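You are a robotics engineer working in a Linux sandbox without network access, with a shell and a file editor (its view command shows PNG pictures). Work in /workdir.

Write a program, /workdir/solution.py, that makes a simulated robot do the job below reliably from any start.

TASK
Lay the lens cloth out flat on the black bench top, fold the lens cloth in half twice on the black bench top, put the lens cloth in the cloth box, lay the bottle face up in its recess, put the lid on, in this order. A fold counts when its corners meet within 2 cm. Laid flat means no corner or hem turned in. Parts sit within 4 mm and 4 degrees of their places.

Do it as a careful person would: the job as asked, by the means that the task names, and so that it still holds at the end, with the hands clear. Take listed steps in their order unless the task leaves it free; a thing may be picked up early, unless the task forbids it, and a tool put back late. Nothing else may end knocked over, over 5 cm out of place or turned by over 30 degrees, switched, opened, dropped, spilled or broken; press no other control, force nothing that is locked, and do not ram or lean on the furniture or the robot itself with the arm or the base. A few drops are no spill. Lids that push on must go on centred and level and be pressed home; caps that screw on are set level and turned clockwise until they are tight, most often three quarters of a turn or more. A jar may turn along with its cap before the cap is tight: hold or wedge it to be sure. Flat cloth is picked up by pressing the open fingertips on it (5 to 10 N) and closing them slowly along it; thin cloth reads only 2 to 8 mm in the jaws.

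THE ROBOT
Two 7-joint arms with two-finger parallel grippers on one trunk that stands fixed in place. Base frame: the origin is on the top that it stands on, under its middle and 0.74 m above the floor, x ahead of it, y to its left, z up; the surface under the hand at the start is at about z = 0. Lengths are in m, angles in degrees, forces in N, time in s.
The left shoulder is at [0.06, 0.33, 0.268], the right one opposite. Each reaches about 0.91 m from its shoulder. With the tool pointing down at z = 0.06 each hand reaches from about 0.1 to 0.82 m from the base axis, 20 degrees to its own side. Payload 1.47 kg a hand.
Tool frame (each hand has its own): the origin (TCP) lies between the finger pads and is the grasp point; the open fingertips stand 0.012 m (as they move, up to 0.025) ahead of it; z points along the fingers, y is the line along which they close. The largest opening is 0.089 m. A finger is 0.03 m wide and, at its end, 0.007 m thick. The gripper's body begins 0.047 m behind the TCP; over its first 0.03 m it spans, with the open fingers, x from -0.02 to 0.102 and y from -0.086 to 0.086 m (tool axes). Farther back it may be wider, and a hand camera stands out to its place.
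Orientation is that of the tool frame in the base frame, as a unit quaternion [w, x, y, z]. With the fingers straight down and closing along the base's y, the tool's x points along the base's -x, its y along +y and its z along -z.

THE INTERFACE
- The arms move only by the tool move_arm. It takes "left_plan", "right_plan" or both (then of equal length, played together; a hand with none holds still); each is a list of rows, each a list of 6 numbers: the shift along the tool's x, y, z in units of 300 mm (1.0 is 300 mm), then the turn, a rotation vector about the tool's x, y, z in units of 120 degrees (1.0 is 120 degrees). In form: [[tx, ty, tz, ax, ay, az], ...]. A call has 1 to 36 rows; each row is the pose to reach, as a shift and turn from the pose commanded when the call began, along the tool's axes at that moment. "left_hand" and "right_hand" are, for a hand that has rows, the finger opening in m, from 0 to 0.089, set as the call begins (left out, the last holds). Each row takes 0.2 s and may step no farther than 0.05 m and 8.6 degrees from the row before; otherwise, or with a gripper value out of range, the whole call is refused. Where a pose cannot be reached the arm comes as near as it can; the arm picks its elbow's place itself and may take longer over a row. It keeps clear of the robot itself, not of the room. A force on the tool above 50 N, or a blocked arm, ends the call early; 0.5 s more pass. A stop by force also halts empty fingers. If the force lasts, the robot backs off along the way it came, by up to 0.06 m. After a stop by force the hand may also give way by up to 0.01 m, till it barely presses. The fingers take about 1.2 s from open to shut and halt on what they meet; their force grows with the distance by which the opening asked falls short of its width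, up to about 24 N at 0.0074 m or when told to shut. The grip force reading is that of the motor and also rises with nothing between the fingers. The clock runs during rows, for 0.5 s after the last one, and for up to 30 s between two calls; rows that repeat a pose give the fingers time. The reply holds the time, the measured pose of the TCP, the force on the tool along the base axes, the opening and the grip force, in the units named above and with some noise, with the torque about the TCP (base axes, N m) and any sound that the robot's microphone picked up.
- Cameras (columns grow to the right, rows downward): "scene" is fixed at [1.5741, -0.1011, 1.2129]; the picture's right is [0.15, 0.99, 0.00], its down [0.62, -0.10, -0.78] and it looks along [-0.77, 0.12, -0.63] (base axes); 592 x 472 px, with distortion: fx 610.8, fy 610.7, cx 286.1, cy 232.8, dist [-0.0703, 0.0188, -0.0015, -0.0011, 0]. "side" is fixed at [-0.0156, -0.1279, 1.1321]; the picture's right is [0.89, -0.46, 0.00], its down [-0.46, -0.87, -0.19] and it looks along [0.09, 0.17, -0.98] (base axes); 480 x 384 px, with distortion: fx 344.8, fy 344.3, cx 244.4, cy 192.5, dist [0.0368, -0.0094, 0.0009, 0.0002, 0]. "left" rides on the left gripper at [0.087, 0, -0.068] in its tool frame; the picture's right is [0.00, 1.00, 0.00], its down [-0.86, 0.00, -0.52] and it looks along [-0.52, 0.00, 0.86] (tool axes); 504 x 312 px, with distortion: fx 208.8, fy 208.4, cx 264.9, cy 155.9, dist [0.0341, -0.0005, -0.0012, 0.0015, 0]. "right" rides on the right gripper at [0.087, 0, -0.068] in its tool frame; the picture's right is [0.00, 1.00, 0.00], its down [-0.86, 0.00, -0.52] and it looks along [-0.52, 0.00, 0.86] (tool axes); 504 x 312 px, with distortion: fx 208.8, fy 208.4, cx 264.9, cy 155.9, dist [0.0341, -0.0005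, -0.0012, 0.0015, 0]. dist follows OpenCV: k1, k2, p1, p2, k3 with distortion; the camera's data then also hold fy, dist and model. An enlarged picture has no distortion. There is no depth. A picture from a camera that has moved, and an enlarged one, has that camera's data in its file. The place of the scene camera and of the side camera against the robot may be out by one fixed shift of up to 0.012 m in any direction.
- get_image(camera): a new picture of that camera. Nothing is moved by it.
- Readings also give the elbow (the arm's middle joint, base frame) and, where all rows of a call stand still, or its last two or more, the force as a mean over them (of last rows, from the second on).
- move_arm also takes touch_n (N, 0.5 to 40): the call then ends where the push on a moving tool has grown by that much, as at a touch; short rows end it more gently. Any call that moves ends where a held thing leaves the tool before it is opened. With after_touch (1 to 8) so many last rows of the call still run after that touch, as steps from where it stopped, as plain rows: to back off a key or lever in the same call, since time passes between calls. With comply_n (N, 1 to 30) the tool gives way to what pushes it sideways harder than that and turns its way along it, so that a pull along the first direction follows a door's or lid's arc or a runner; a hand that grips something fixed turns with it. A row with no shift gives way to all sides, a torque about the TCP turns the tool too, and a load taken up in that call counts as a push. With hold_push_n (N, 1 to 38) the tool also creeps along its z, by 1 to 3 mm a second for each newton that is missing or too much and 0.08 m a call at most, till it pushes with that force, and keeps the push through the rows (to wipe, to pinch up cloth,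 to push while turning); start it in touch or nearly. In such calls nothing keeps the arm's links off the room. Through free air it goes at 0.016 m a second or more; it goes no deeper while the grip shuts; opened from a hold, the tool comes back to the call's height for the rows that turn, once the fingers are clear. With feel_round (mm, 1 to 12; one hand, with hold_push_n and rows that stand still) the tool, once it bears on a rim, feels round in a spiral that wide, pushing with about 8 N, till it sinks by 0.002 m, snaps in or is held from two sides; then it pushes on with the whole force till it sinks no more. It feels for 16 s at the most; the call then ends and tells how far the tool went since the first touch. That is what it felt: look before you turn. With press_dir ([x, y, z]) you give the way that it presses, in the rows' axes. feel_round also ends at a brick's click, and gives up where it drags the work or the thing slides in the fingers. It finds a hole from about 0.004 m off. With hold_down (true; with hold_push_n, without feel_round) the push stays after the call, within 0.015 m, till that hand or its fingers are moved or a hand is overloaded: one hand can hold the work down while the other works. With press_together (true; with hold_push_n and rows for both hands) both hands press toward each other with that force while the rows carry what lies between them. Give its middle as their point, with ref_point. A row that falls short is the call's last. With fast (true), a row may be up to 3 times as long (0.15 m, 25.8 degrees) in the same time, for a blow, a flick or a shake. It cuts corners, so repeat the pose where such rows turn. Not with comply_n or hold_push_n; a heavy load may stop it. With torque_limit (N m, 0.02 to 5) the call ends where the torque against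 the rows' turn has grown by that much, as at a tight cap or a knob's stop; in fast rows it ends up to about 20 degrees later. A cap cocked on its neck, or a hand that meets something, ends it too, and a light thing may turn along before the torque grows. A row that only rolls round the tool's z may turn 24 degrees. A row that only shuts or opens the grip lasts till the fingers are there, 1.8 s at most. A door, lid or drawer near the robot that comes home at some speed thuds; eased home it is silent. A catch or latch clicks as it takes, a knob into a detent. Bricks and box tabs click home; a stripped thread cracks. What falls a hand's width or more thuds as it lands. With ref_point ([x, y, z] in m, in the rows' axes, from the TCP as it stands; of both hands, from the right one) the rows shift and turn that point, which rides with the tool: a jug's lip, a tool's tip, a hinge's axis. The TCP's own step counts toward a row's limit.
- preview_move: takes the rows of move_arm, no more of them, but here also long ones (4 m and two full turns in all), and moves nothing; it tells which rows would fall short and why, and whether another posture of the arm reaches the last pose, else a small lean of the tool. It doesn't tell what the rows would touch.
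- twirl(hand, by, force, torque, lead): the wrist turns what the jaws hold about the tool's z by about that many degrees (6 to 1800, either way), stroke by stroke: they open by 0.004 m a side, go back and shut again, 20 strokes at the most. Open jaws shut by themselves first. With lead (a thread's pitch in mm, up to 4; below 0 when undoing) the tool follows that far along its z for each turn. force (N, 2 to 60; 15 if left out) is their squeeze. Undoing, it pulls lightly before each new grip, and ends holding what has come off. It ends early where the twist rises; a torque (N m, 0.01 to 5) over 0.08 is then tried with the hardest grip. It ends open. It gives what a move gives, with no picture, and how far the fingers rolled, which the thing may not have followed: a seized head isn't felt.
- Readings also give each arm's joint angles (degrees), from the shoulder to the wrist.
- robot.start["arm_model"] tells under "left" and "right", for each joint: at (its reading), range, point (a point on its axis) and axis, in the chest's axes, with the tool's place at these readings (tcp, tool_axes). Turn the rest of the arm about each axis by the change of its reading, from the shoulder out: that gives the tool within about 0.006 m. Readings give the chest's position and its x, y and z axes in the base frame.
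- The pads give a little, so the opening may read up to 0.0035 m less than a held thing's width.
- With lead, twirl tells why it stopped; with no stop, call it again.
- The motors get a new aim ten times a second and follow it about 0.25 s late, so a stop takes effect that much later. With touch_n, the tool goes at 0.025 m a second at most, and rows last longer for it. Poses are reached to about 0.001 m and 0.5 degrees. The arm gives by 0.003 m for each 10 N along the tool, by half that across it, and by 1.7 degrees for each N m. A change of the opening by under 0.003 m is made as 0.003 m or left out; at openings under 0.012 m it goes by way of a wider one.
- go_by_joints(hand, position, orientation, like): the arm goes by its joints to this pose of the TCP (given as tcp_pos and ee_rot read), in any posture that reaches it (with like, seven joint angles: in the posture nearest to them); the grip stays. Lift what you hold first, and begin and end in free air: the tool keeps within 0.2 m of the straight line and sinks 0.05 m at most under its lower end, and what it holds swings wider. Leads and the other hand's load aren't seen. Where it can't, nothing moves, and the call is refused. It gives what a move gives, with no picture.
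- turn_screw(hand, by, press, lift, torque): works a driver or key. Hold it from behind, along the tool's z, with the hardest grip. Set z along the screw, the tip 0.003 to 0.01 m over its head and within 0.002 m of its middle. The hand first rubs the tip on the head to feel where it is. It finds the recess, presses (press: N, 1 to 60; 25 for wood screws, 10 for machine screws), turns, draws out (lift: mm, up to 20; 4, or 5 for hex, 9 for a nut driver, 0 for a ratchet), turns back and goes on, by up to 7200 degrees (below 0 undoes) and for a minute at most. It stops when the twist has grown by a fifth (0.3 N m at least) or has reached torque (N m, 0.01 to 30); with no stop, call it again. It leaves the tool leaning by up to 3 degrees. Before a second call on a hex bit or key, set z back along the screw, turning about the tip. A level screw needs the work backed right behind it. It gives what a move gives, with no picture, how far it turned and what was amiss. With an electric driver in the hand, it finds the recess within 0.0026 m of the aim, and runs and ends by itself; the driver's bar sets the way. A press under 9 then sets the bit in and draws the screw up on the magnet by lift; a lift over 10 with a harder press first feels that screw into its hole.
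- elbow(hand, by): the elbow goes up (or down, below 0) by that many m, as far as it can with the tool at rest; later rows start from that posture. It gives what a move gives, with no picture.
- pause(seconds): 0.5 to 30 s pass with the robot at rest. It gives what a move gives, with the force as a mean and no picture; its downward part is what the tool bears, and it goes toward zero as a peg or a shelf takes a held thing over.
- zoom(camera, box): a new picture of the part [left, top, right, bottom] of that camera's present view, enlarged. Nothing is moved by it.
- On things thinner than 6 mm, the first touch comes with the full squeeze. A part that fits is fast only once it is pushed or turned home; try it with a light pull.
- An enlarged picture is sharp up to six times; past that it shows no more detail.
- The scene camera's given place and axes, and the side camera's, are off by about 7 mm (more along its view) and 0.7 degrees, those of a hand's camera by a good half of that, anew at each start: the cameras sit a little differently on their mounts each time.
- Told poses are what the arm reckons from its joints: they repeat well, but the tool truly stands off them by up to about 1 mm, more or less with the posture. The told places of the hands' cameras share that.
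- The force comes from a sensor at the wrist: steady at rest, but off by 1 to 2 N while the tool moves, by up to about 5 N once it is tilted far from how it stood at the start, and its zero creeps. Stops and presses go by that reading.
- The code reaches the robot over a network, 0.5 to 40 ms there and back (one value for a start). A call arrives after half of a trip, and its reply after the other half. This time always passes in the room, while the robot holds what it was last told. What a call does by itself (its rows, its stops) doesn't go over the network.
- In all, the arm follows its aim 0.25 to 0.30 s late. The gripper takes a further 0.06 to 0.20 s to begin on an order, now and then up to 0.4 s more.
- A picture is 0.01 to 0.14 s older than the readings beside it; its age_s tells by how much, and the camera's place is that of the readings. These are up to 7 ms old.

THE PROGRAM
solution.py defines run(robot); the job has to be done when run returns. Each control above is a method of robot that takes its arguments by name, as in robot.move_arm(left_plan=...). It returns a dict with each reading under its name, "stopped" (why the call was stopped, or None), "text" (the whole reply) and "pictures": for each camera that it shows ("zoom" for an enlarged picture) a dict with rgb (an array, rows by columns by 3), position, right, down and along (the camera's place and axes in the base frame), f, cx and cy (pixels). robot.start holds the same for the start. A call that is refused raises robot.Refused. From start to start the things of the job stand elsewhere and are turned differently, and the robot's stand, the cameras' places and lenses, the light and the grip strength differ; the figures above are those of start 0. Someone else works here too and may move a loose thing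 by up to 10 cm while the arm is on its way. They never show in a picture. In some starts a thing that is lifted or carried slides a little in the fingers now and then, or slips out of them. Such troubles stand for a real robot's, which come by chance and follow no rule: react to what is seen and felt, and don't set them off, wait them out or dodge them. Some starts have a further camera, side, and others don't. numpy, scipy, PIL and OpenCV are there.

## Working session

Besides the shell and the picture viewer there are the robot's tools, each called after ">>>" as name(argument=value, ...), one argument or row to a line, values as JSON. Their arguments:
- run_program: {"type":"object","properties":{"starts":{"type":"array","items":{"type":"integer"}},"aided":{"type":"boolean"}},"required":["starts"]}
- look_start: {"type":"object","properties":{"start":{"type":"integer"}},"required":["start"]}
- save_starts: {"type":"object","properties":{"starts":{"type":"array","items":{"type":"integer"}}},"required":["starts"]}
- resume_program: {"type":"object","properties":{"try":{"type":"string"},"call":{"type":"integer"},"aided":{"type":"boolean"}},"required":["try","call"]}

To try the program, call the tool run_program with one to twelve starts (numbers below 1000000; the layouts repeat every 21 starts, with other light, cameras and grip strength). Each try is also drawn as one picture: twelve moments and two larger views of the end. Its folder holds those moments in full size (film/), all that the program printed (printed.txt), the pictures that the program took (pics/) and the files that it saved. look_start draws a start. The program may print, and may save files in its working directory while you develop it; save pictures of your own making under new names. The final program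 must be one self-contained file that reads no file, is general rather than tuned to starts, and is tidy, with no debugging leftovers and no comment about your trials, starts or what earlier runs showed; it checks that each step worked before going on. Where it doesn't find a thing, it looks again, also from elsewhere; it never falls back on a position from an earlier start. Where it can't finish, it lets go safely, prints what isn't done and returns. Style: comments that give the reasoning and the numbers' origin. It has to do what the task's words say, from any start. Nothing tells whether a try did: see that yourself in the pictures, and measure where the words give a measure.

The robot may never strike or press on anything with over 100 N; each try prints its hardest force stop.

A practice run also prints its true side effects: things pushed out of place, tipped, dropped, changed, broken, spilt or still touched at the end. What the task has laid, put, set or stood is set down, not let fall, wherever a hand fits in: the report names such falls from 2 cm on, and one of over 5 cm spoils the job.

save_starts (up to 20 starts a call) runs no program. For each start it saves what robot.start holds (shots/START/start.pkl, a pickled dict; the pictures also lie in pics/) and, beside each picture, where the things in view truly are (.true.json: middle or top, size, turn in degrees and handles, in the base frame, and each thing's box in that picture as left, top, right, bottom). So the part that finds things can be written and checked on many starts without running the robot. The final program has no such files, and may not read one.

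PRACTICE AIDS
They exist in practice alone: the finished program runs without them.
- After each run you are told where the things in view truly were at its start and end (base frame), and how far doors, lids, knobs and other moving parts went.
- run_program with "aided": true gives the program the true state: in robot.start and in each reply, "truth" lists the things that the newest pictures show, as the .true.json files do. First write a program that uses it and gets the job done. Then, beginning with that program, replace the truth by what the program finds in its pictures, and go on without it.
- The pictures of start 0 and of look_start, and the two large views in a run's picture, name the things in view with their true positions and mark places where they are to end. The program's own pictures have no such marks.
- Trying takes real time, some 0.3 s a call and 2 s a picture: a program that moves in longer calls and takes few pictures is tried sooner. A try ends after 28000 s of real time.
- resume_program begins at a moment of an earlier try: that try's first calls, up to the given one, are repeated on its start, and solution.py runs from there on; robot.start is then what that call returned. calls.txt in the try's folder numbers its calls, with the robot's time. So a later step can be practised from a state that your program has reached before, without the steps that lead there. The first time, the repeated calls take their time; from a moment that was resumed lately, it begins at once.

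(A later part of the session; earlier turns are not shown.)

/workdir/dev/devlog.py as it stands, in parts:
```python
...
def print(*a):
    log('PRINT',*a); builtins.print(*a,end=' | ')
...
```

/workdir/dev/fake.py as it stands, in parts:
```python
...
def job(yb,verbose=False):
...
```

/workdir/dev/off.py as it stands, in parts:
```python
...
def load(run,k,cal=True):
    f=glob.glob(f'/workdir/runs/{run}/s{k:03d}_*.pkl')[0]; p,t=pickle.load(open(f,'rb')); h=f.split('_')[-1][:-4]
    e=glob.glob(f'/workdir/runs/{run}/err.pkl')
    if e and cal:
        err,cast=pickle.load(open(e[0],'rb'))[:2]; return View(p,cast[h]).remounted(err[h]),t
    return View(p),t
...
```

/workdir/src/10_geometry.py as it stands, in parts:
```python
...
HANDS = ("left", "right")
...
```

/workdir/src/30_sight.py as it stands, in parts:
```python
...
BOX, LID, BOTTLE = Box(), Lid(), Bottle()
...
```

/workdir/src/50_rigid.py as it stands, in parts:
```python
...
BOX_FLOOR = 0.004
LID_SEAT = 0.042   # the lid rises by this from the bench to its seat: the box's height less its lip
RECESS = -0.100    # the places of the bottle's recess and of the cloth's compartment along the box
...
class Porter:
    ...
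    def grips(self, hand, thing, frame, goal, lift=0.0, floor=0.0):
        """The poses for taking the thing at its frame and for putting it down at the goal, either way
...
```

```bash
cd /workdir && cat src/70_fold.py; echo ------; cat dev/devlog.py; echo -----; cat dev/f3.py; echo ----; cat dev/fake.py; echo ----; cat dev/t11.py; echo ---; cat dev/lg.sh dev/tc.sh; cat dev/lib7.py; ls dev
```

```text
# ------------------------------------------------------------------ folding
HALF = CLOTH / 2
OVERHANG = 0.032  # so much of the folded cloth juts over the bench's edge to be taken by its faces
ASKEW = 55        # the fingers come at a corner by so many degrees from the side: only so can they lie level
BITE = OVERHANG - 0.004


def clamp_pose(hand, point, slope, yaw=0.0, opening=0.0):
    """The pose of a hand that holds the front corner of cloth, which rises into the jaws by slope
    degrees. The point is the lower fingertip's corner that lies deepest under the cloth."""
    side = SIDE[hand]
    upright = rotation(pose((0, 0), 0, side * (ASKEW - 90), 90 * towards(side * ASKEW)))
    rot = Rot.from_euler("yz", [-slope, yaw], degrees=True) * upright
    length = TIPS_DOWN - 0.055 + np.sqrt(0.055 ** 2 - (opening / 2 - 0.0085) ** 2)  # the fingers swing on links
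    return pose_of(point - rot.apply([-0.015, -side * opening / 2, length]), rot)


class Folder(Job):
    def at_edge(self, hand, y, stops, opening, **options):
        """Moves the lower fingertip through these stops (beyond the bench's edge, above its top)."""
        way = [clamp_pose(hand, np.array([BENCH_FRONT + out, y, z]), 10, 0, opening) for out, z in stops]
        if dist(self.arms.at(hand)[:3], way[0][:3]) > 0.12:
            self.arms.hop(hand, self.arms.arm[hand].eased(raised(way[0], 0.11)))
        self.arms.move({hand: way}, grip=opening, exact=True, **options)

    def clamp(self, hand, y):
        """Closes the upper finger down on the lower one, in steps, so that the lower one stays put."""
        for opening in (0.07, 0.05, 0.032, 0.016, 0.0):
            if opening < self.arms.opening(hand) - 0.005:
                self.at_edge(hand, y, [(0.004, 0.002)], opening, rest=1 if opening else 3)
        self.eyes.snap(hand, np.array([0.52, y, 0]), 0.07)
        print("clamp", hand, self.arms.opening(hand), self.arms.robot.n)

    def shelf(self, y):
        self.at_edge("left", y - 0.006, [(0.02, 0.03)], 0.04, rest=3)
        self.at_edge("left", y - 0.006, [(0.015, -0.005), (0.003, -0.005)], 0.04, step=0.02)

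    def take_shelved(self, y):
        self.eyes.snap("left", np.array([0.52, y, 0]), 0.07)
        self.at_edge("left", y - 0.02, [(0.004, 0.0)], 0.04, step=0.008)
        self.clamp("left", y - 0.02)

    def scoop(self, hand, y):
        self.at_edge(hand, y, [(0.045, 0.02)], 0.07, rest=2)
        self.at_edge(hand, y, [(0.045, -0.04), (0.005, -0.04)], 0.07, step=0.025)
        self.at_edge(hand, y, [(0.005, -0.028), (0.012, -0.012), (0.012, 0.002), (0.004, 0.002)], 0.07, step=0.01)
        self.clamp(hand, y)

    def first_fold(self, frame):
        arms = self.arms
        line = wrap(frame[2], 90)
        spots = {h: (frame[:2] + (HALF - 0.02) * SIDE[h] * towards(line), line) for h in HANDS}
        self.park()
        for h in ("right", "left"):
            arms.hop(h, raised(arms.grasp_pose(h, spots[h][0], TIPS_DOWN, line), 0.12))
        if not self.pinch(spots, 0.04):
            raise Slip("the cloth could not be pinched")
        lane = min(-0.06, self.place[1] + 0.03)
        half = dist(arms.at("left")[:2], arms.at("right")[:2]) / 2

        def pair(along, z):
            return {h: pose((BENCH_FRONT - 0.012 - HALF + half * SIDE[h], lane - along), z) for h in HANDS}

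        arms.rise(HANDS, HALF + 0.04, step=0.02)
        arms.move(pair(-HALF / 2 - 0.05, HALF + 0.03), step=0.02, rest=3)
        course = [(-HALF / 2 - 0.015, HALF - 0.01), (HALF / 2 - 0.075, 0.05), (HALF / 2 - 0.015, 0.034)]
        arms.move({h: [pair(along, z)[h] for along, z in course] for h in HANDS}, step=0.025)
        arms.grip(HANDS, 0.03)
        arms.rise(HANDS, 0.14)

    def second_fold(self, frame):
        arms = self.arms
        frame = np.r_[frame[:2], wrap(frame[2], 180)]
        hems, _, _, crease = corners_of(frame, CLOTH, HALF)
        lane = (hems[1] + crease[1]) / 2
        self.park()
        self.shelf(hems[1])
        q = pose(crease + [-0.045, 0.042], TIPS_DOWN, 0)
        arms.hop("right", raised(q, 0.12))
        arms.move({"right": raised(q, 0.045)}, grip=0.06, rest=1)
        arms.move({"right": raised(q, 0.015)}, exact=True, touch_n=2)
        arms.grip(["right"], 0.06, rest=1, hold_push_n=4)
        arms.move({"right": shifted(arms.at("right"), [BENCH_FRONT + OVERHANG - hems[0], 0])}, step=0.005, exact=True, hold_push_n=4)
        arms.rise(["right"], 0.12)
        self.take_shelved(hems[1])
        self.scoop("right", hems[1] - HALF + 0.025)
        lane = hems[1] - HALF / 2
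        reach = {"left": HALF / 2 - 0.02, "right": HALF / 2 - 0.025}
        hang = CLOTH - BITE

        def pair(x, z, slope=90.0, y=lane, yaw=0.0):
            return {h: clamp_pose(h, np.r_[(x, y) + reach[h] * towards(yaw + 90 * SIDE[h]), z], slope, yaw) for h in HANDS}

        def go(*stops, **options):
            arms.move({h: [pair(*stop)[h] for stop in stops] for h in HANDS}, exact=True, **options)

        go((BENCH_FRONT - 0.005, 0.04, 35), (BENCH_FRONT - 0.03, 0.1, 60), (BENCH_FRONT - 0.05, 0.18, 80), (BENCH_FRONT - 0.03, hang + 0.03), step=0.025)
        go((BENCH_FRONT + 0.02, hang + 0.02), step=0.015, rest=2)
        side(arms.robot, np.array([0.5, lane, 0.15]), 0.2)
        go((BENCH_FRONT + 0.02, hang - 0.02), (BENCH_FRONT - 0.10, 0.19), (BENCH_FRONT - 0.19, 0.16, 80), step=0.025, rest=1)
        points = Outline(self.eyes.snap("right", np.array([BENCH_FRONT - 0.07, lane, 0]), 0.12)).points
        end = points[(np.abs(points[:, 1] - lane) < 0.055) & (points[:, 0] > points[:, 0].max() - 0.03)]
        slope, x = np.polyfit(end[:, 1] - lane, end[:, 0], 1)
        sides = points[np.abs(points[:, 0] - x + 0.04) < 0.01, 1]
        y, yaw = (sides.min() + sides.max()) / 2, -np.degrees(np.arctan(slope))
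        print("end", np.array([x, y, yaw, np.ptp(sides)]), TC(arms.robot).tolist())
        go((x - 0.13, 0.125, 80, y, yaw), (x - 0.055, 0.05, 50, y, yaw), (x - BITE - 0.004, 0.02, 40, y, yaw), step=0.02)
        side(arms.robot, np.array([0.45, lane, 0.02]), 0.12)
        self.unclamp(HANDS, towards(yaw))

    def unclamp(self, hands, outward):
        arms = self.arms
        arms.grip(hands, 0.016)
        arms.move({h: [shifted(raised(arms.at(h), arms.at(h)[2] + up), out * outward) for out, up in ((0.035, 0.02), (0.035, 0.08))]
                   for h in hands}, step=0.015)

    def stow(self, frame):
        arms = self.arms
        self.park()
        corner = max(corners_of(frame, HALF, HALF), key=sum)
        self.shelf(corner[1])
        q = pose((frame[0] - HALF / 2 - 0.035, frame[1]), 0.04, 0)
        arms.hop("right", raised(q, 0.12))
        arms.move({"right": raised(q, 0.03)}, grip=0.08, rest=2)
        arms.move({"right": raised(q, 0.005)}, exact=True, touch_n=3)
        q = arms.at("right")
        q[2] += 0.001
        arms.move({"right": [q, np.r_[BENCH_FRONT + OVERHANG - HALF - 0.005, q[1:]]]}, step=0.008, exact=True)
        self.take_shelved(corner[1])
        arms.move({"right": [shifted(arms.at("right"), [-0.01, 0]), shifted(raised(arms.at("right"), 0.12), [-0.01, 0])]})
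        arms.park("right")
        corner = np.array([BENCH_FRONT + OVERHANG, corner[1]])
        box = self.things[BOX]
        diagonal = HALF * np.sqrt(2)
        hang = diagonal - 0.03
        middle, way = box[:2] + COMPARTMENT * towards(box[2]), box[2] + 45

        def over(along, z, tilt=0.0):
            return tip_pose(middle + along * towards(way), z + BOX_FLOOR, way - 90, tilt * towards(way))

        arms.move({"left": [tip_pose(corner - back * towards(45), z, ASKEW - 90, tilt * towards(ASKEW))
                            for back, z, tilt in ((0.04, 0.04, 55), (0.09, 0.12, 20), (0.14, hang + 0.02, 0), (0.14, hang + 0.08, 0))]}, step=0.02)
        side(arms.robot, arms.at("left")[:3] - [0, 0, 0.1], 0.14)
        arms.move({"left": over(-0.06, hang + 0.08)}, step=0.02, rest=2)
        del self.things[BOX]
        arms.move({"left": over(-0.115, hang + 0.015)}, step=0.015, rest=1)
        arms.move({"left": [over(-0.10, hang - 0.01), over(0.03, 0.06, 15), over(diagonal / 2 - 0.04, 0.025, 20)]}, step=0.015)
        side(arms.robot, arms.at("left")[:3], 0.12)
        arms.grip(["left"], 0.016)
        arms.move({"left": [over(diagonal / 2 - 0.03, 0.06, 20), over(diagonal / 2 - 0.03, 0.12, 20)]}, step=0.015)
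        self.things[BOX] = box
------
# ---- development only
import time, pickle, builtins
np.set_printoptions(precision=3, suppress=True, linewidth=200)
_log=open('log.txt','w',buffering=1)
def log(*a): builtins.print(*a,file=_log)
class Spy:
    def __init__(s,robot):
        s._r=robot; s.start=dict(robot.start); s.Refused=robot.Refused; s.t0=time.time(); s.n=0; s.truth={}; s.k=0; s.t=0
        if 'arm_model' not in s.start:
            s.start['arm_model']=ARM_MODEL
        s._truth(s.start)
    def _truth(s,r):
        for t in r.get('truth') or []:
            if 'centre' in t: s.truth[t['name']]=t
    def __getattr__(s,name):
        def call(**kw):
            r=getattr(s._r,name)(**kw); s.n+=1; s._truth(r); s.t=r.get('time',s.t)
            hs=[h for h in HANDS if h+'_plan' in kw or kw.get('hand')==h]
            log('[#%d %.0fs real %.0f] %s'%(s.n,s.t,time.time()-s.t0,name),{k:(len(v) if k.endswith('plan') else v) for k,v in kw.items() if k not in('position','orientation','like','hand')})
            if name!='preview_move':
              for h in hs:
                w,x,y,z=r[h+'_ee_rot']
                log('    ',h,pose_of(r[h+'_tcp_pos'],Rot.from_quat([x,y,z,w])),'F',r[h+'_force'],'w',r[h+'_gripper_width'],r[h+'_grip_force'],'j',[int(x) for x in r[h+'_joint angles']])
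            extra=[l for l in r['text'].split('\n') if not l.startswith(('time:','left_','right_','chest','left joints allow','right joints allow','stops so far','hardest press'))]
            if extra and hs: log('   !!',extra)
            if name=='zoom': s.keep(kw['camera'],r['pictures']['zoom'])
            return r
        return call
    def cloth(s):
        t=s.truth.get('lens cloth')
        if t: log('   cloth',t['own_corners'],t['lies_open'],'top',t['top_z'])
        return t
    def keep(s,name,pic,marks=(),z=0.):
        t=s.cloth(); im=pic['rgb'].copy()
        if t:
            for i,u in enumerate(project(pic,t['own_corners'])):
                if np.abs(u).max()<3000:
                    cv2.putText(im,str(i),(int(u[0])+3,int(u[1])),0,0.6,(255,0,0),2); cv2.circle(im,(int(u[0]),int(u[1])),2,(255,0,0),-1)
        for m in marks:
            u=project(pic,[m[0],m[1],z]); cv2.circle(im,(int(u[0]),int(u[1])),5,(0,0,255),2)
        s.k=s.n
        cv2.imwrite('s%03d_%s.png'%(s.k,name),im[:,:,::-1])
        pickle.dump((pic,dict(s.truth)),open('s%03d_%s.pkl'%(s.k,name),'wb'))
ARM_MODEL= {'left': {'at': [69.17, -42.2, -40.83, 129.87, -26.18, 85.11, -141.07], 'range': [[-175.0, 175.0], [-116.0, 118.0], [-175.0, 175.0], [-3.0, 181.0], [-175.0, 175.0], [-95.0, 178.0], [-175.0, 175.0]], 'point': [[0.06, 0.33, 0.0], [0.06, 0.33, 0.0], [-0.01, 0.514, 0.2171], [0.0326, 0.4987, 0.2438], [0.3241, 0.3071, 0.284], [0.3241, 0.3071, 0.284], [0.3833, 0.2593, 0.1871]], 'axis': [[0.0, 0.0, -1.0], [0.9347, 0.3555, 0.0], [0.2388, -0.6278, -0.7408], [0.535, 0.7217, -0.4392], [-0.7751, 0.6262, 0.0848], [0.6285, 0.7778, 0.0004], [-0.0006, -0.0001, 1.0]], 'slides': [False, False, False, False, False, False, False], 'tcp': [0.3833, 0.2593, 0.0373], 'tool_axes': [[-1.0, 0.0002, -0.0006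], [0.0002, 1.0, 0.0001], [0.0006, 0.0001, -1.0]]}, 'right': {'at': [50.14, -17.7, -12.27, 114.66, -3.75, 82.61, -141.08], 'range': [[-175.0, 175.0], [-116.0, 118.0], [-175.0, 175.0], [-3.0, 181.0], [-175.0, 175.0], [-95.0, 178.0], [-175.0, 175.0]], 'point': [[0.06, -0.33, 0.0], [0.06, -0.33, 0.0], [0.0029, -0.3984, 0.2792], [0.0428, -0.368, 0.2948], [0.318, -0.1524, 0.3278], [0.318, -0.1524, 0.3278], [0.3772, -0.1046, 0.2308]], 'axis': [[0.0, 0.0, 1.0], [-0.7676, 0.641, 0.0], [-0.1948, -0.2333, 0.9527], [-0.6202, 0.7817, 0.0646], [0.7718, 0.6229, -0.1276], [-0.6281, 0.7781, -0.0003], [0.001, 0.0004, -1.0]], 'slides': [False, False, False, False, False, False, False], 'tcp': [0.3774, -0.1045, 0.081], 'tool_axes': [[-1.0, 0.0002, -0.001], [0.0002, 1.0, 0.0004], [0.001, 0.0004, -1.0]]}}

def project(pic,X):
    d=(np.asarray(X,float)-pic['position'])@np.array([pic['right'],pic['down'],pic['along']]).T
    z=np.maximum(d[...,2],1e-6)
    return np.stack([pic['cx']+pic['f']*d[...,0]/z,pic['cy']+pic['f']*d[...,1]/z],-1)
def run(robot):
    try: main(Spy(robot))
    except Exception as e:
        import traceback; log(traceback.format_exc()); builtins.print('EXC',repr(e)[:100])
def print(*a):
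    log('PRINT',*a); builtins.print(*a,end=' | ')
def save(J): pickle.dump((J.eyes.error,J.eyes.cast,(J.things[BOX],J.things[LID],J.things[BOTTLE],J.place)),open('err.pkl','wb'))
def resume(r):
    J=Folder(r); e,c,t=STATE
    J.eyes.error={k:np.array(v) for k,v in e.items()}; J.eyes.cast={k:np.array(v) for k,v in c.items()}
    J.things[BOX],J.things[LID],J.things[BOTTLE],J.place=[np.array(x) for x in t]; save(J)
    return J
def watch(J,names):
    r=J.arms.robot
    for n in names:
        def w(n=n,f=getattr(J,n)):
            def g(*a,**k):
                log('BEGIN',n,r.n); builtins.print('%s#%d'%(n,r.n),end=' '); return f(*a,**k)
            return g
        setattr(J,n,w())
    f0=J.see_cloth
    def see(*a,**k):
        o=f0(*a,**k); t=r.truth.get('lens cloth')
        if t: log('STATE',r.n,t['lies_open']); builtins.print('[#%d open %s]'%(r.n,t['lies_open']),end=' ')
        return o
    J.see_cloth=see
def TC(r): return np.array(r.truth['lens cloth']['own_corners'])
def side(r,p,rad=0.14,tag=None):
    pic=r.start['pictures']['scene'] if 'scene' in r.start['pictures'] else r.get_image(camera='scene')['pictures']['scene']
    u=project(pic,p); d=pic['f']*rad/dist(pic['position'],p)
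    r.zoom(camera='scene',box=[int(u[0]-d),int(u[1]-d),int(u[0]+d),int(u[1]+d)])
def stack(r,tag):
    c=TC(r); print(tag,'#%d'%r.n,(c*1000).round().astype(int).tolist(),'top',r.truth['lens cloth']['top_z'])
-----
def main(r):
    J=resume(r); A=J.arms; E=J.eyes
    def look(xy,l,w,tag):
        A.park('left'); o=J.see_cloth('right',np.array(xy),0.36 if w<0.3 else 0.44); f,s,g=o.fit(l,w); print(f,round(s,3),g); stack(r,tag); return f
    f=look(J.place,CLOTH,CLOTH,'flat')
    J.first_fold(f)
    f=look((0.35,-0.06),CLOTH,HALF,'f1')
    J.second_fold(f)
    f=look((0.42,-0.06),HALF,HALF,'f2')
    J.stow(f)
    B=J.things[BOX]; E.look('left',B[:2]+[COMPARTMENT,0],0.3,0.13,0); stack(r,'box')
----
exec(open('/workdir/dev/off.py').read())
class Fake:
    class Refused(Exception): pass
    def __init__(s,start=5,verbose=True):
        s.start=pickle.load(open(f'/workdir/shots/{start}/start.pkl','rb')); s.v=verbose
        ch=np.array(s.start['chest position']); s.arm={h:Arm(h,s.start['arm_model'][h],ch) for h in HANDS}
        s.j={h:np.array(s.start[h+'_joint angles'],float) for h in HANDS}; s.w={h:0.089 for h in HANDS}
    def reply(s):
        r=dict(stopped=None,text='')
        for h in HANDS:
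            p,R=s.arm[h].forward(s.j[h])[:2]; x,y,z,w=Rot.from_matrix(R).as_quat()
            r.update({h+'_tcp_pos':p,h+'_ee_rot':[w,x,y,z],h+'_joint angles':s.j[h],h+'_gripper_width':max(s.w[h],0.002),h+'_grip_force':20,h+'_mean force':[0,0,0],h+'_force':[0,0,0]})
        return r
    def get_image(s,camera): return s.start
    def go_by_joints(s,hand,like,**k): s.j[hand]=np.array(like); return s.reply()
    def move_arm(s,**k):
        for h in HANDS:
            if h+'_plan' in k:
                p,R=s.arm[h].forward(s.j[h])[:2]; R=Rot.from_matrix(R)
                for row in k[h+'_plan']:
                    q=pose_of(p+R.apply(np.array(row[:3])*0.3),R*Rot.from_rotvec(np.array(row[3:])*120,degrees=True)); s.j[h]=s.arm[h].follow(s.j[h],q)
                s.w[h]=k.get(h+'_hand',s.w[h])
                if s.v and len(k[h+'_plan'])>3: print('  ',h,q.round(2),s.j[h].round().astype(int),'room %.3f'%s.arm[h].room(s.j[h]))
        return s.reply()
def job(yb,verbose=False):
    J=Job(Fake(verbose=verbose)); J.park(); J.things.update({BOX:np.array([0.305,yb+0.35,0])})
    J.place=np.array([0.3425,min(0.04,yb+0.35-0.3025)])
    def take(hand,tip,bites=None):
        A=J.arms; yaw=J._closing_yaw(hand,tip.xy,tip.inward); A.hop(hand,A.view_pose(hand,tip.xy,0.21,[yaw]))
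        xy=tip.xy+0.016*towards(tip.inward); J.pinch({hand:(xy,yaw)},0.04); print('   take',hand,A.at(hand).round(2)); return tip
    J.take=take
    return J

def layout(s):
    T={}
    for f in glob.glob(f'/workdir/shots/{s}/pics/*.true.json'):
        for t in json.load(open(f))['things']:
            if 'centre' in t: T[t['name']]=t
    l=T['box lid']; b=T['cleaner bottle']
    return T['cloth box']['centre'][1]-0.35,np.r_[l['centre'][:2],l['yaw']+90],np.r_[b['centre'][:2],b['yaw']]
def where(t):
    import traceback; return str(t)+' '+str([(f.name,f.lineno) for f in traceback.extract_tb(t.__traceback__)][1:4])
def why(A,h,j):
    arm=A.arm[h]; b=arm.balls(j)
    d=dict(wall=(b[:,0]-WALL_X-b[:,3]),pole=np.hypot(b[:,0],b[:,1])-POLE_RADIUS-b[:,3])
    o={k:(round(v.min(),3),int(v.argmin())) for k,v in d.items()}; o['col']=round(gap_between(b[:4],b[-7:]),3); o['cam']=round(b[-1,2]-b[-1,3],3); o['all']=round(A.room(h,j),3); o['gap']=round(A.gap({h:j}),3)
    return {k:(tuple(map(float,v)) if isinstance(v,tuple) else float(v)) for k,v in o.items()}
----
exec(open('/workdir/dev/fake.py').read())
side=lambda *a:None
class O:
    def __init__(s,v):
        r=corners_of(np.array([0.42,LANE,0]),0.16,0.16); s.points=np.vstack([np.linspace(r[i-1],r[i],100) for i in range(4)])
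Outline=O; TC=lambda r:np.zeros(1); Job=Folder; Fake.n=0
print=lambda *a:None
import builtins
for yb in (-0.17,-0.07,0.03,0.18):
    J=job(yb); J.eyes.snap=lambda *a:None; LANE=min(-0.06,J.place[1]+0.03)
    for n,f in (('first_fold',np.r_[J.place,0]),('second_fold',np.array([0.345,LANE,0])),('stow',np.array([0.415,LANE,0]))):
        try: J.park(); getattr(J,n)(f)
        except Trouble as t: builtins.print(yb,n,where(t))
---
#!/bin/bash
# lg.sh run n : last n call lines, compact
grep -v "^   cloth" runs/$1/log.txt | awk '/^Traceback/{exit} {print}' | tail -$2 | sed -E "s/real [0-9]+//; s/'//g; s/ +/ /g" | cut -c1-190
grep -E "line [0-9]+, in" runs/$1/log.txt | sed -E 's/.*in //' | tr '\n' '>' ; echo
#!/bin/bash
grep -A1 "zoom" runs/$1/log.txt | grep -v "^--" | paste - - | sed -E "s/real [0-9]+//; s/\{.*\}//; s/ +/ /g; s/0\.//g; s/zoom//; s/cloth//; s/\t//" | cut -c1-150
def press(J,h,q,f,w=0.0,**k):
    A=J.arms; z=touch_height(q,w)
    A.move({h:[raised(q,0.06),raised(q,z+0.008)]},grip=w,rest=2); A.move({h:raised(q,z-0.006)},exact=True,touch_n=2)
    A.grip([h],w,rest=2,hold_push_n=f,**k)
def rep(r,tag):
    c=TC(r); print(tag,'#%d'%r.n,'z',(c[:,2]*1000).round().astype(int),'sides',[int(1000*dist(c[i,:2],c[(i+1)%4,:2])) for i in range(4)],'diag',[int(1000*dist(c[i,:2],c[i+2,:2])) for i in range(2)],'top',r.truth['lens cloth']['top_z'],r.truth['lens cloth']['lies_open'])
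def iron(J,corner,out,f=3,first=0.06,last=0.012):
    A=J.arms; h='left' if towards(out)[1]>0 else 'right'; g=other(h); u=towards(out)
    yaw=J._closing_yaw(h,corner,out+180)
    qs=[A.arm[h].eased(pose(corner+t*u,TIPS_DOWN,A.arm[h].yaw_near(corner,yaw))) for t in (-first,last)]
    q=np.r_[qs[0][:4],qs[1][4:]]; A.park(g); A.hop(h,A.arm[h].eased(raised(q,0.12))); A.grip([h],0.0)
    for d in (0.24,0.30,0.36):
        try: a=A.grasp_pose(g,corner-d*u,TIPS_DOWN,A.arm[g].heading(corner-d*u)); A.hop(g,A.arm[g].eased(raised(a,0.12))); break
        except Trouble as t: print(t)
    press(J,g,a,10,0.03,hold_down=True)
    press(J,h,q,f)
    A.move({h:shifted(A.at(h),(first+last)*u)},step=0.012,exact=True,hold_push_n=f)
    A.rise(HANDS,0.12)
def rep(r,tag):
    c=TC(r); m=(c[0,:2]+c[2,:2])/2
    print(tag,'#%d'%r.n,'z',(c[:,2]*1000).round().astype(int),[int(1000*dist(c[i,:2],c[(i+1)%4,:2])) for i in range(4)],'d02',int(1000*dist(c[0,:2],c[2,:2])),'s',[int(222.7-1000*dist(c[i,:2],m)) for i in (1,3)],'top',r.truth['lens cloth']['top_z'],r.truth['lens cloth']['lies_open'])
base0.py
base1.py
base2.py
common.py
devlog.py
exp.py
exp2.py
exp3.py
exp4.py
exp5.py
exp6.py
f1.py
f2.py
f3.py
f4.py
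fake.py
k2.py
kin.py
lg.sh
lib6.py
lib7.py
lib8.py
lib9.py
mont.py
off.py
t1.py
t10.py
t11.py
t12.py
t13.py
t14.py
t2.py
t3.py
t4.py
t5.py
t6.py
t7.py
t8.py
t9.py
tc.sh
vis0.py
```

View /workdir/start0/pics/000_scene.png

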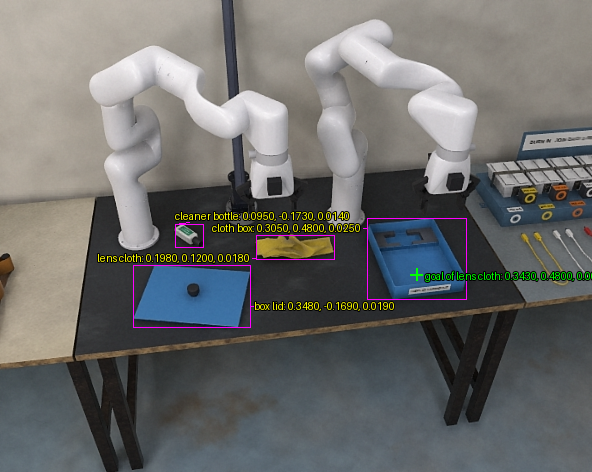

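```bash
cd /workdir && python3 -c "
import json,glob
for t in json.load(open('shots/2/pics/000_scene.true.json'))['things']: print(t)
print(json.load(open('shots/2/pics/000_scene.true.json')).keys())
"; cat dev/off.py; cat dev/exp5.py; cat dev/mont.py; ls runs | tail -20; ls runs/046_start2
```

```text
{'name': 'lens cloth', 'centre': [0.244, 0.02, 0.02], 'corners': [[0.199, 0.159, 0.001], [0.225, -0.079, 0.019], [0.269, -0.081, 0.007], [0.251, 0.161, 0.008]], 'top_z': 0.061, 'own_corners': [[0.269, -0.047, 0.001], [0.246, 0.034, 0.001], [0.214, 0.162, 0.001], [0.307, 0.046, 0.001]], 'lies_open': 0.2, 'box': [261, 230, 364, 280]}
{'name': 'black bench top', 'top': [0.165, 0.03, 0.0], 'size': [1.21, 0.69], 'yaw': 90.0}
{'name': 'cloth box', 'top': [0.343, 0.38, 0.004], 'size': [0.2, 0.196], 'yaw': 90.0}
{'name': 'cleaner bottle', 'centre': [0.023, -0.206, 0.014], 'size': [0.108, 0.034, 0.028], 'yaw': -93.0, 'tilt': 0, 'foot_top_z': [0.0, 0.028], 'box': [242, 157, 279, 179]}
{'name': 'box lid', 'centre': [0.331, -0.409, 0.019], 'size': [0.214, 0.284, 0.038], 'yaw': 87.0, 'tilt': 0, 'foot_top_z': [0.0, 0.038], 'box': [65, 174, 181, 283]}
{'name': 'cloth box', 'centre': [0.305, 0.38, 0.025], 'size': [0.21, 0.28, 0.05], 'yaw': 90.0, 'tilt': 0, 'foot_top_z': [0.0, 0.05], 'box': [381, 266, 511, 412]}
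dict_keys(['time_s', 'things'])
import pickle,numpy as np,glob,json,sys
for f in sorted(glob.glob('/workdir/src/*.py')): exec(open(f).read())
np.set_printoptions(precision=4,suppress=True,linewidth=200)
def load(run,k,cal=True):
    f=glob.glob(f'/workdir/runs/{run}/s{k:03d}_*.pkl')[0]; p,t=pickle.load(open(f,'rb')); h=f.split('_')[-1][:-4]
    e=glob.glob(f'/workdir/runs/{run}/err.pkl')
    if e and cal:
        err,cast=pickle.load(open(e[0],'rb'))[:2]; return View(p,cast[h]).remounted(err[h]),t
    return View(p),t
def ortho(v,F,a,b,z,res=0.00025,grid=0.01):
    al=np.arange(a[0],a[1],res); ac=np.arange(b[0],b[1],res)
    im=np.ascontiguousarray(np.clip(np.moveaxis(v.sample(np.array(F,float),al,ac,z),0,2),0,255).astype(np.uint8))
    for x in np.arange(np.ceil(a[0]/grid),a[1]/grid-.01):
        r=int(round((x*grid-a[0])/res)); im[r,::6]=(255,0,0); cv2.putText(im,'%d'%(x*grid*1000),(2,r),0,0.35,(255,255,0))
    for y in np.arange(np.ceil(b[0]/grid),b[1]/grid-.01):
        c=int(round((y*grid-b[0])/res)); im[::6,c]=(255,0,0); cv2.putText(im,'%d'%(y*grid*1000),(c,12),0,0.35,(255,255,0))
    return im
def main(r):
    J=Job(r); J.survey(); save(J)
    watch(J,['unfurl','spread'])
    J.make_room(); save(J)
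    J.flatten()
    print('FLAT at',r.t)
import sys,cv2,numpy as np,os
def mont(files,out,cols=3,W=600):
    ims=[]
    for f in files:
        im=cv2.imread(f); im=cv2.resize(im,(W,int(im.shape[0]*W/im.shape[1])),interpolation=cv2.INTER_CUBIC if W>im.shape[1] else cv2.INTER_AREA)
        cv2.putText(im,os.path.basename(f)[:-4],(4,14),0,0.5,(0,0,255),1)
        ims.append(im)
    rows=[]
    for k in range(0,len(ims),cols):
        r=ims[k:k+cols]; H=max(i.shape[0] for i in r)
        r=[np.pad(i,((0,H-i.shape[0]),(0,0),(0,0))) for i in r]
        while len(r)<cols: r.append(r[0]*0)
        rows.append(np.hstack(r))
    cv2.imwrite(out,np.vstack(rows))
if __name__=='__main__':
    mont(sys.argv[4:],sys.argv[1],int(sys.argv[2]),int(sys.argv[3]))
029_start18
029_start3
029_start6
030_start18
031_start18
032_start18
033_start18
034_start18
035_start18
036_start18
037_start2
038_start2
039_start2
040_start2
041_start2
042_start2
043_start2
044_start2
045_start2
046_start2
calls.txt
err.pkl
film
film.png
log.txt
pics
printed.txt
s004_right.pkl
s004_right.png
s025_right.pkl
s025_right.png
s036_left.pkl
s036_left.png
s041_left.pkl
s041_left.png
s049_right.pkl
s049_right.png
s053_scene.pkl
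s053_scene.png
s055_right.pkl
s055_right.png
s058_scene.pkl
s058_scene.png
s064_right.pkl
s064_right.png
s073_left.pkl
s073_left.png
s078_left.pkl
s078_left.png
s083_scene.pkl
s083_scene.png
s088_scene.pkl
s088_scene.png
s093_left.pkl
s093_left.png
solution.py
```

```bash
cd /workdir && cat > dev/t15.py <<'E'
exec(open('/workdir/dev/fake.py').read())
import builtins
for yb in (-0.17,-0.07,0.03,0.08,0.13,0.18):
    J=job(yb); P=J.porter; box=J.things.pop(BOX); J.place[0]=0.3475
    rec=np.r_[box[:2]+[RECESS,0],90]
    for name,T,goal,floor,srcs in (('bottle',BOTTLE,rec,BOX_FLOOR,[np.r_[J.place,90],np.r_[J.place,0]]),('lid',LID,box,LID_SEAT,[np.r_[J.place-[0,0.02],0],np.r_[0.385,J.place[1]-0.345,0]])):
        for src in srcs:
            for h in HANDS:
                g=P.grips(h,T,src,goal,0,floor)
                builtins.print(yb,name,src.round(2),h,None if g is None else (g[0].round(3),g[1].round(3)))
E
python3 dev/t15.py | sed -E 's/array//g; s/ +/ /g'
```

```text
-0.17 bottle [ 0.35 -0.12 90. ] left (([ 0.348, -0.123, 0.038, 90. , -0. , -18. ]), ([ 0.205, 0.18 , 0.042, 90. , -0. , -18. ]))
-0.17 bottle [ 0.35 -0.12 90. ] right (([ 0.348, -0.123, 0.036, 90. , 0. , 0. ]), ([ 0.205, 0.18 , 0.04 , 90. , 0. , 0. ]))
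-0.17 bottle [ 0.35 -0.12 0. ] left (([ 0.348, -0.123, 0.038, 0. , -18. , -0. ]), ([ 0.205, 0.18 , 0.042, 90. , -0. , -18. ]))
-0.17 bottle [ 0.35 -0.12 0. ] right (([ 0.348, -0.123, 0.036, -0. , 0. , 0. ]), ([ 0.205, 0.18 , 0.04 , 90. , 0. , 0. ]))
-0.17 lid [ 0.35 -0.14 0. ] left (([ 0.348, -0.143, 0.042, -180. , 3. , -0. ]), ([ 0.305, 0.18 , 0.084, -180. , 3. , -0. ]))
-0.17 lid [ 0.35 -0.14 0. ] right (([ 0.348, -0.143, 0.041, -0. , 0. , 0. ]), ([0.305, 0.18 , 0.083, 0. , 0. , 0. ]))
-0.17 lid [ 0.38 -0.47 0. ] left None
-0.17 lid [ 0.38 -0.47 0. ] right (([ 0.385, -0.468, 0.041, 0. , 0. , 0. ]), ([0.305, 0.18 , 0.083, 0. , 0. , 0. ]))
-0.07 bottle [ 0.35 -0.02 90. ] left None
-0.07 bottle [ 0.35 -0.02 90. ] right (([ 0.348, -0.023, 0.038, 90. , -0. , -18. ]), ([ 0.205, 0.28 , 0.042, 90. , -0. , -18. ]))
-0.07 bottle [ 0.35 -0.02 0. ] left None
-0.07 bottle [ 0.35 -0.02 0. ] right (([ 0.348, -0.023, 0.038, 0. , -18. , -0. ]), ([ 0.205, 0.28 , 0.042, 90. , -0. , -18. ]))
-0.07 lid [ 0.35 -0.04 0. ] left (([ 0.348, -0.043, 0.044, 90. , -0. , -27. ]), ([ 0.305, 0.28 , 0.086, 90. , -0. , -27. ]))
-0.07 lid [ 0.35 -0.04 0. ] right (([ 0.348, -0.043, 0.041, 0. , 0. , 0. ]), ([0.305, 0.28 , 0.083, 0. , 0. , 0. ]))
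-0.07 lid [ 0.38 -0.37 0. ] left (([ 0.385, -0.368, 0.043, -90. , 0. , 33. ]), ([ 0.305, 0.28 , 0.085, 90. , -0. , -33. ]))
-0.07 lid [ 0.38 -0.37 0. ] right (([ 0.385, -0.368, 0.041, 0. , 0. , 0. ]), ([0.305, 0.28 , 0.083, 0. , 0. , 0. ]))
0.03 bottle [ 0.35 0.04 90. ] left None
0.03 bottle [ 0.35 0.04 90. ] right None
0.03 bottle [0.35 0.04 0. ] left None
0.03 bottle [0.35 0.04 0. ] right None
0.03 lid [0.35 0.02 0. ] left (([ 0.348, 0.02 , 0.044, -90. , 0. , 27. ]), ([ 0.305, 0.38 , 0.086, -90. , 0. , 27. ]))
0.03 lid [0.35 0.02 0. ] right (([ 0.348, 0.02 , 0.043, 90. , -0. , -15. ]), ([ 0.305, 0.38 , 0.085, 90. , -0. , -15. ]))
0.03 lid [ 0.38 -0.3 0. ] left (([ 0.385, -0.305, 0.044, -90. , 0. , 27. ]), ([ 0.305, 0.38 , 0.086, -90. , 0. , 27. ]))
0.03 lid [ 0.38 -0.3 0. ] right (([ 0.385, -0.305, 0.043, 90. , -0. , -15. ]), ([ 0.305, 0.38 , 0.085, 90. , -0. , -15. ]))
0.08 bottle [ 0.35 0.04 90. ] left (([ 0.348, 0.04 , 0.038, -90. , 0. , 33. ]), ([ 0.205, 0.43 , 0.042, -90. , 0. , 33. ]))
0.08 bottle [ 0.35 0.04 90. ] right None
0.08 bottle [0.35 0.04 0. ] left (([ 0.348, 0.04 , 0.038, 0. , -33. , -0. ]), ([ 0.205, 0.43 , 0.042, -90. , 0. , 33. ]))
0.08 bottle [0.35 0.04 0. ] right None
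0.08 lid [0.35 0.02 0. ] left (([ 0.348, 0.02 , 0.043, -90. , 0. , 18. ]), ([ 0.305, 0.43 , 0.085, -90. , 0. , 18. ]))
0.08 lid [0.35 0.02 0. ] right (([ 0.348, 0.02 , 0.044, 90. , -0. , -30. ]), ([ 0.305, 0.43 , 0.086, 90. , -0. , -30. ]))
0.08 lid [ 0.38 -0.3 0. ] left (([ 0.385, -0.305, 0.043, -90. , 0. , 18. ]), ([ 0.305, 0.43 , 0.085, -90. , 0. , 18. ]))
0.08 lid [ 0.38 -0.3 0. ] right (([ 0.385, -0.305, 0.044, 90. , -0. , -30. ]), ([ 0.305, 0.43 , 0.086, 90. , -0. , -30. ]))
0.13 bottle [ 0.35 0.04 90. ] left (([ 0.348, 0.04 , 0.038, -90. , 0. , 18. ]), ([ 0.205, 0.48 , 0.042, -90. , 0. , 18. ]))
0.13 bottle [ 0.35 0.04 90. ] right None
0.13 bottle [0.35 0.04 0. ] left (([ 0.348, 0.04 , 0.038, 0. , -18. , -0. ]), ([ 0.205, 0.48 , 0.042, -90. , 0. , 18. ]))
0.13 bottle [0.35 0.04 0. ] right None
0.13 lid [0.35 0.02 0. ] left (([ 0.348, 0.02 , 0.042, -90. , 0. , 6. ]), ([ 0.305, 0.48 , 0.084, -90. , 0. , 6. ]))
0.13 lid [0.35 0.02 0. ] right None
0.13 lid [ 0.38 -0.3 0. ] left (([ 0.385, -0.305, 0.042, -90. , 0. , 6. ]), ([ 0.305, 0.48 , 0.084, -90. , 0. , 6. ]))
0.13 lid [ 0.38 -0.3 0. ] right None
0.18 bottle [ 0.35 0.04 90. ] left (([ 0.348, 0.04 , 0.036, -90. , -0. , -0. ]), ([ 0.205, 0.53 , 0.04 , -90. , 0. , 0. ]))
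0.18 bottle [ 0.35 0.04 90. ] right None
0.18 bottle [0.35 0.04 0. ] left (([0.348, 0.04 , 0.036, 0. , 0. , 0. ]), ([ 0.205, 0.53 , 0.04 , 90. , 0. , 0. ]))
0.18 bottle [0.35 0.04 0. ] right None
0.18 lid [0.35 0.02 0. ] left (([ 0.348, 0.02 , 0.041, -90. , -0. , -0. ]), ([ 0.305, 0.53 , 0.083, -90. , 0. , 0. ]))
0.18 lid [0.35 0.02 0. ] right None
0.18 lid [ 0.38 -0.3 0. ] left (([ 0.385, -0.305, 0.042, -90. , 0. , 6. ]), ([ 0.305, 0.53 , 0.084, -90. , 0. , 6. ]))
0.18 lid [ 0.38 -0.3 0. ] right None
```

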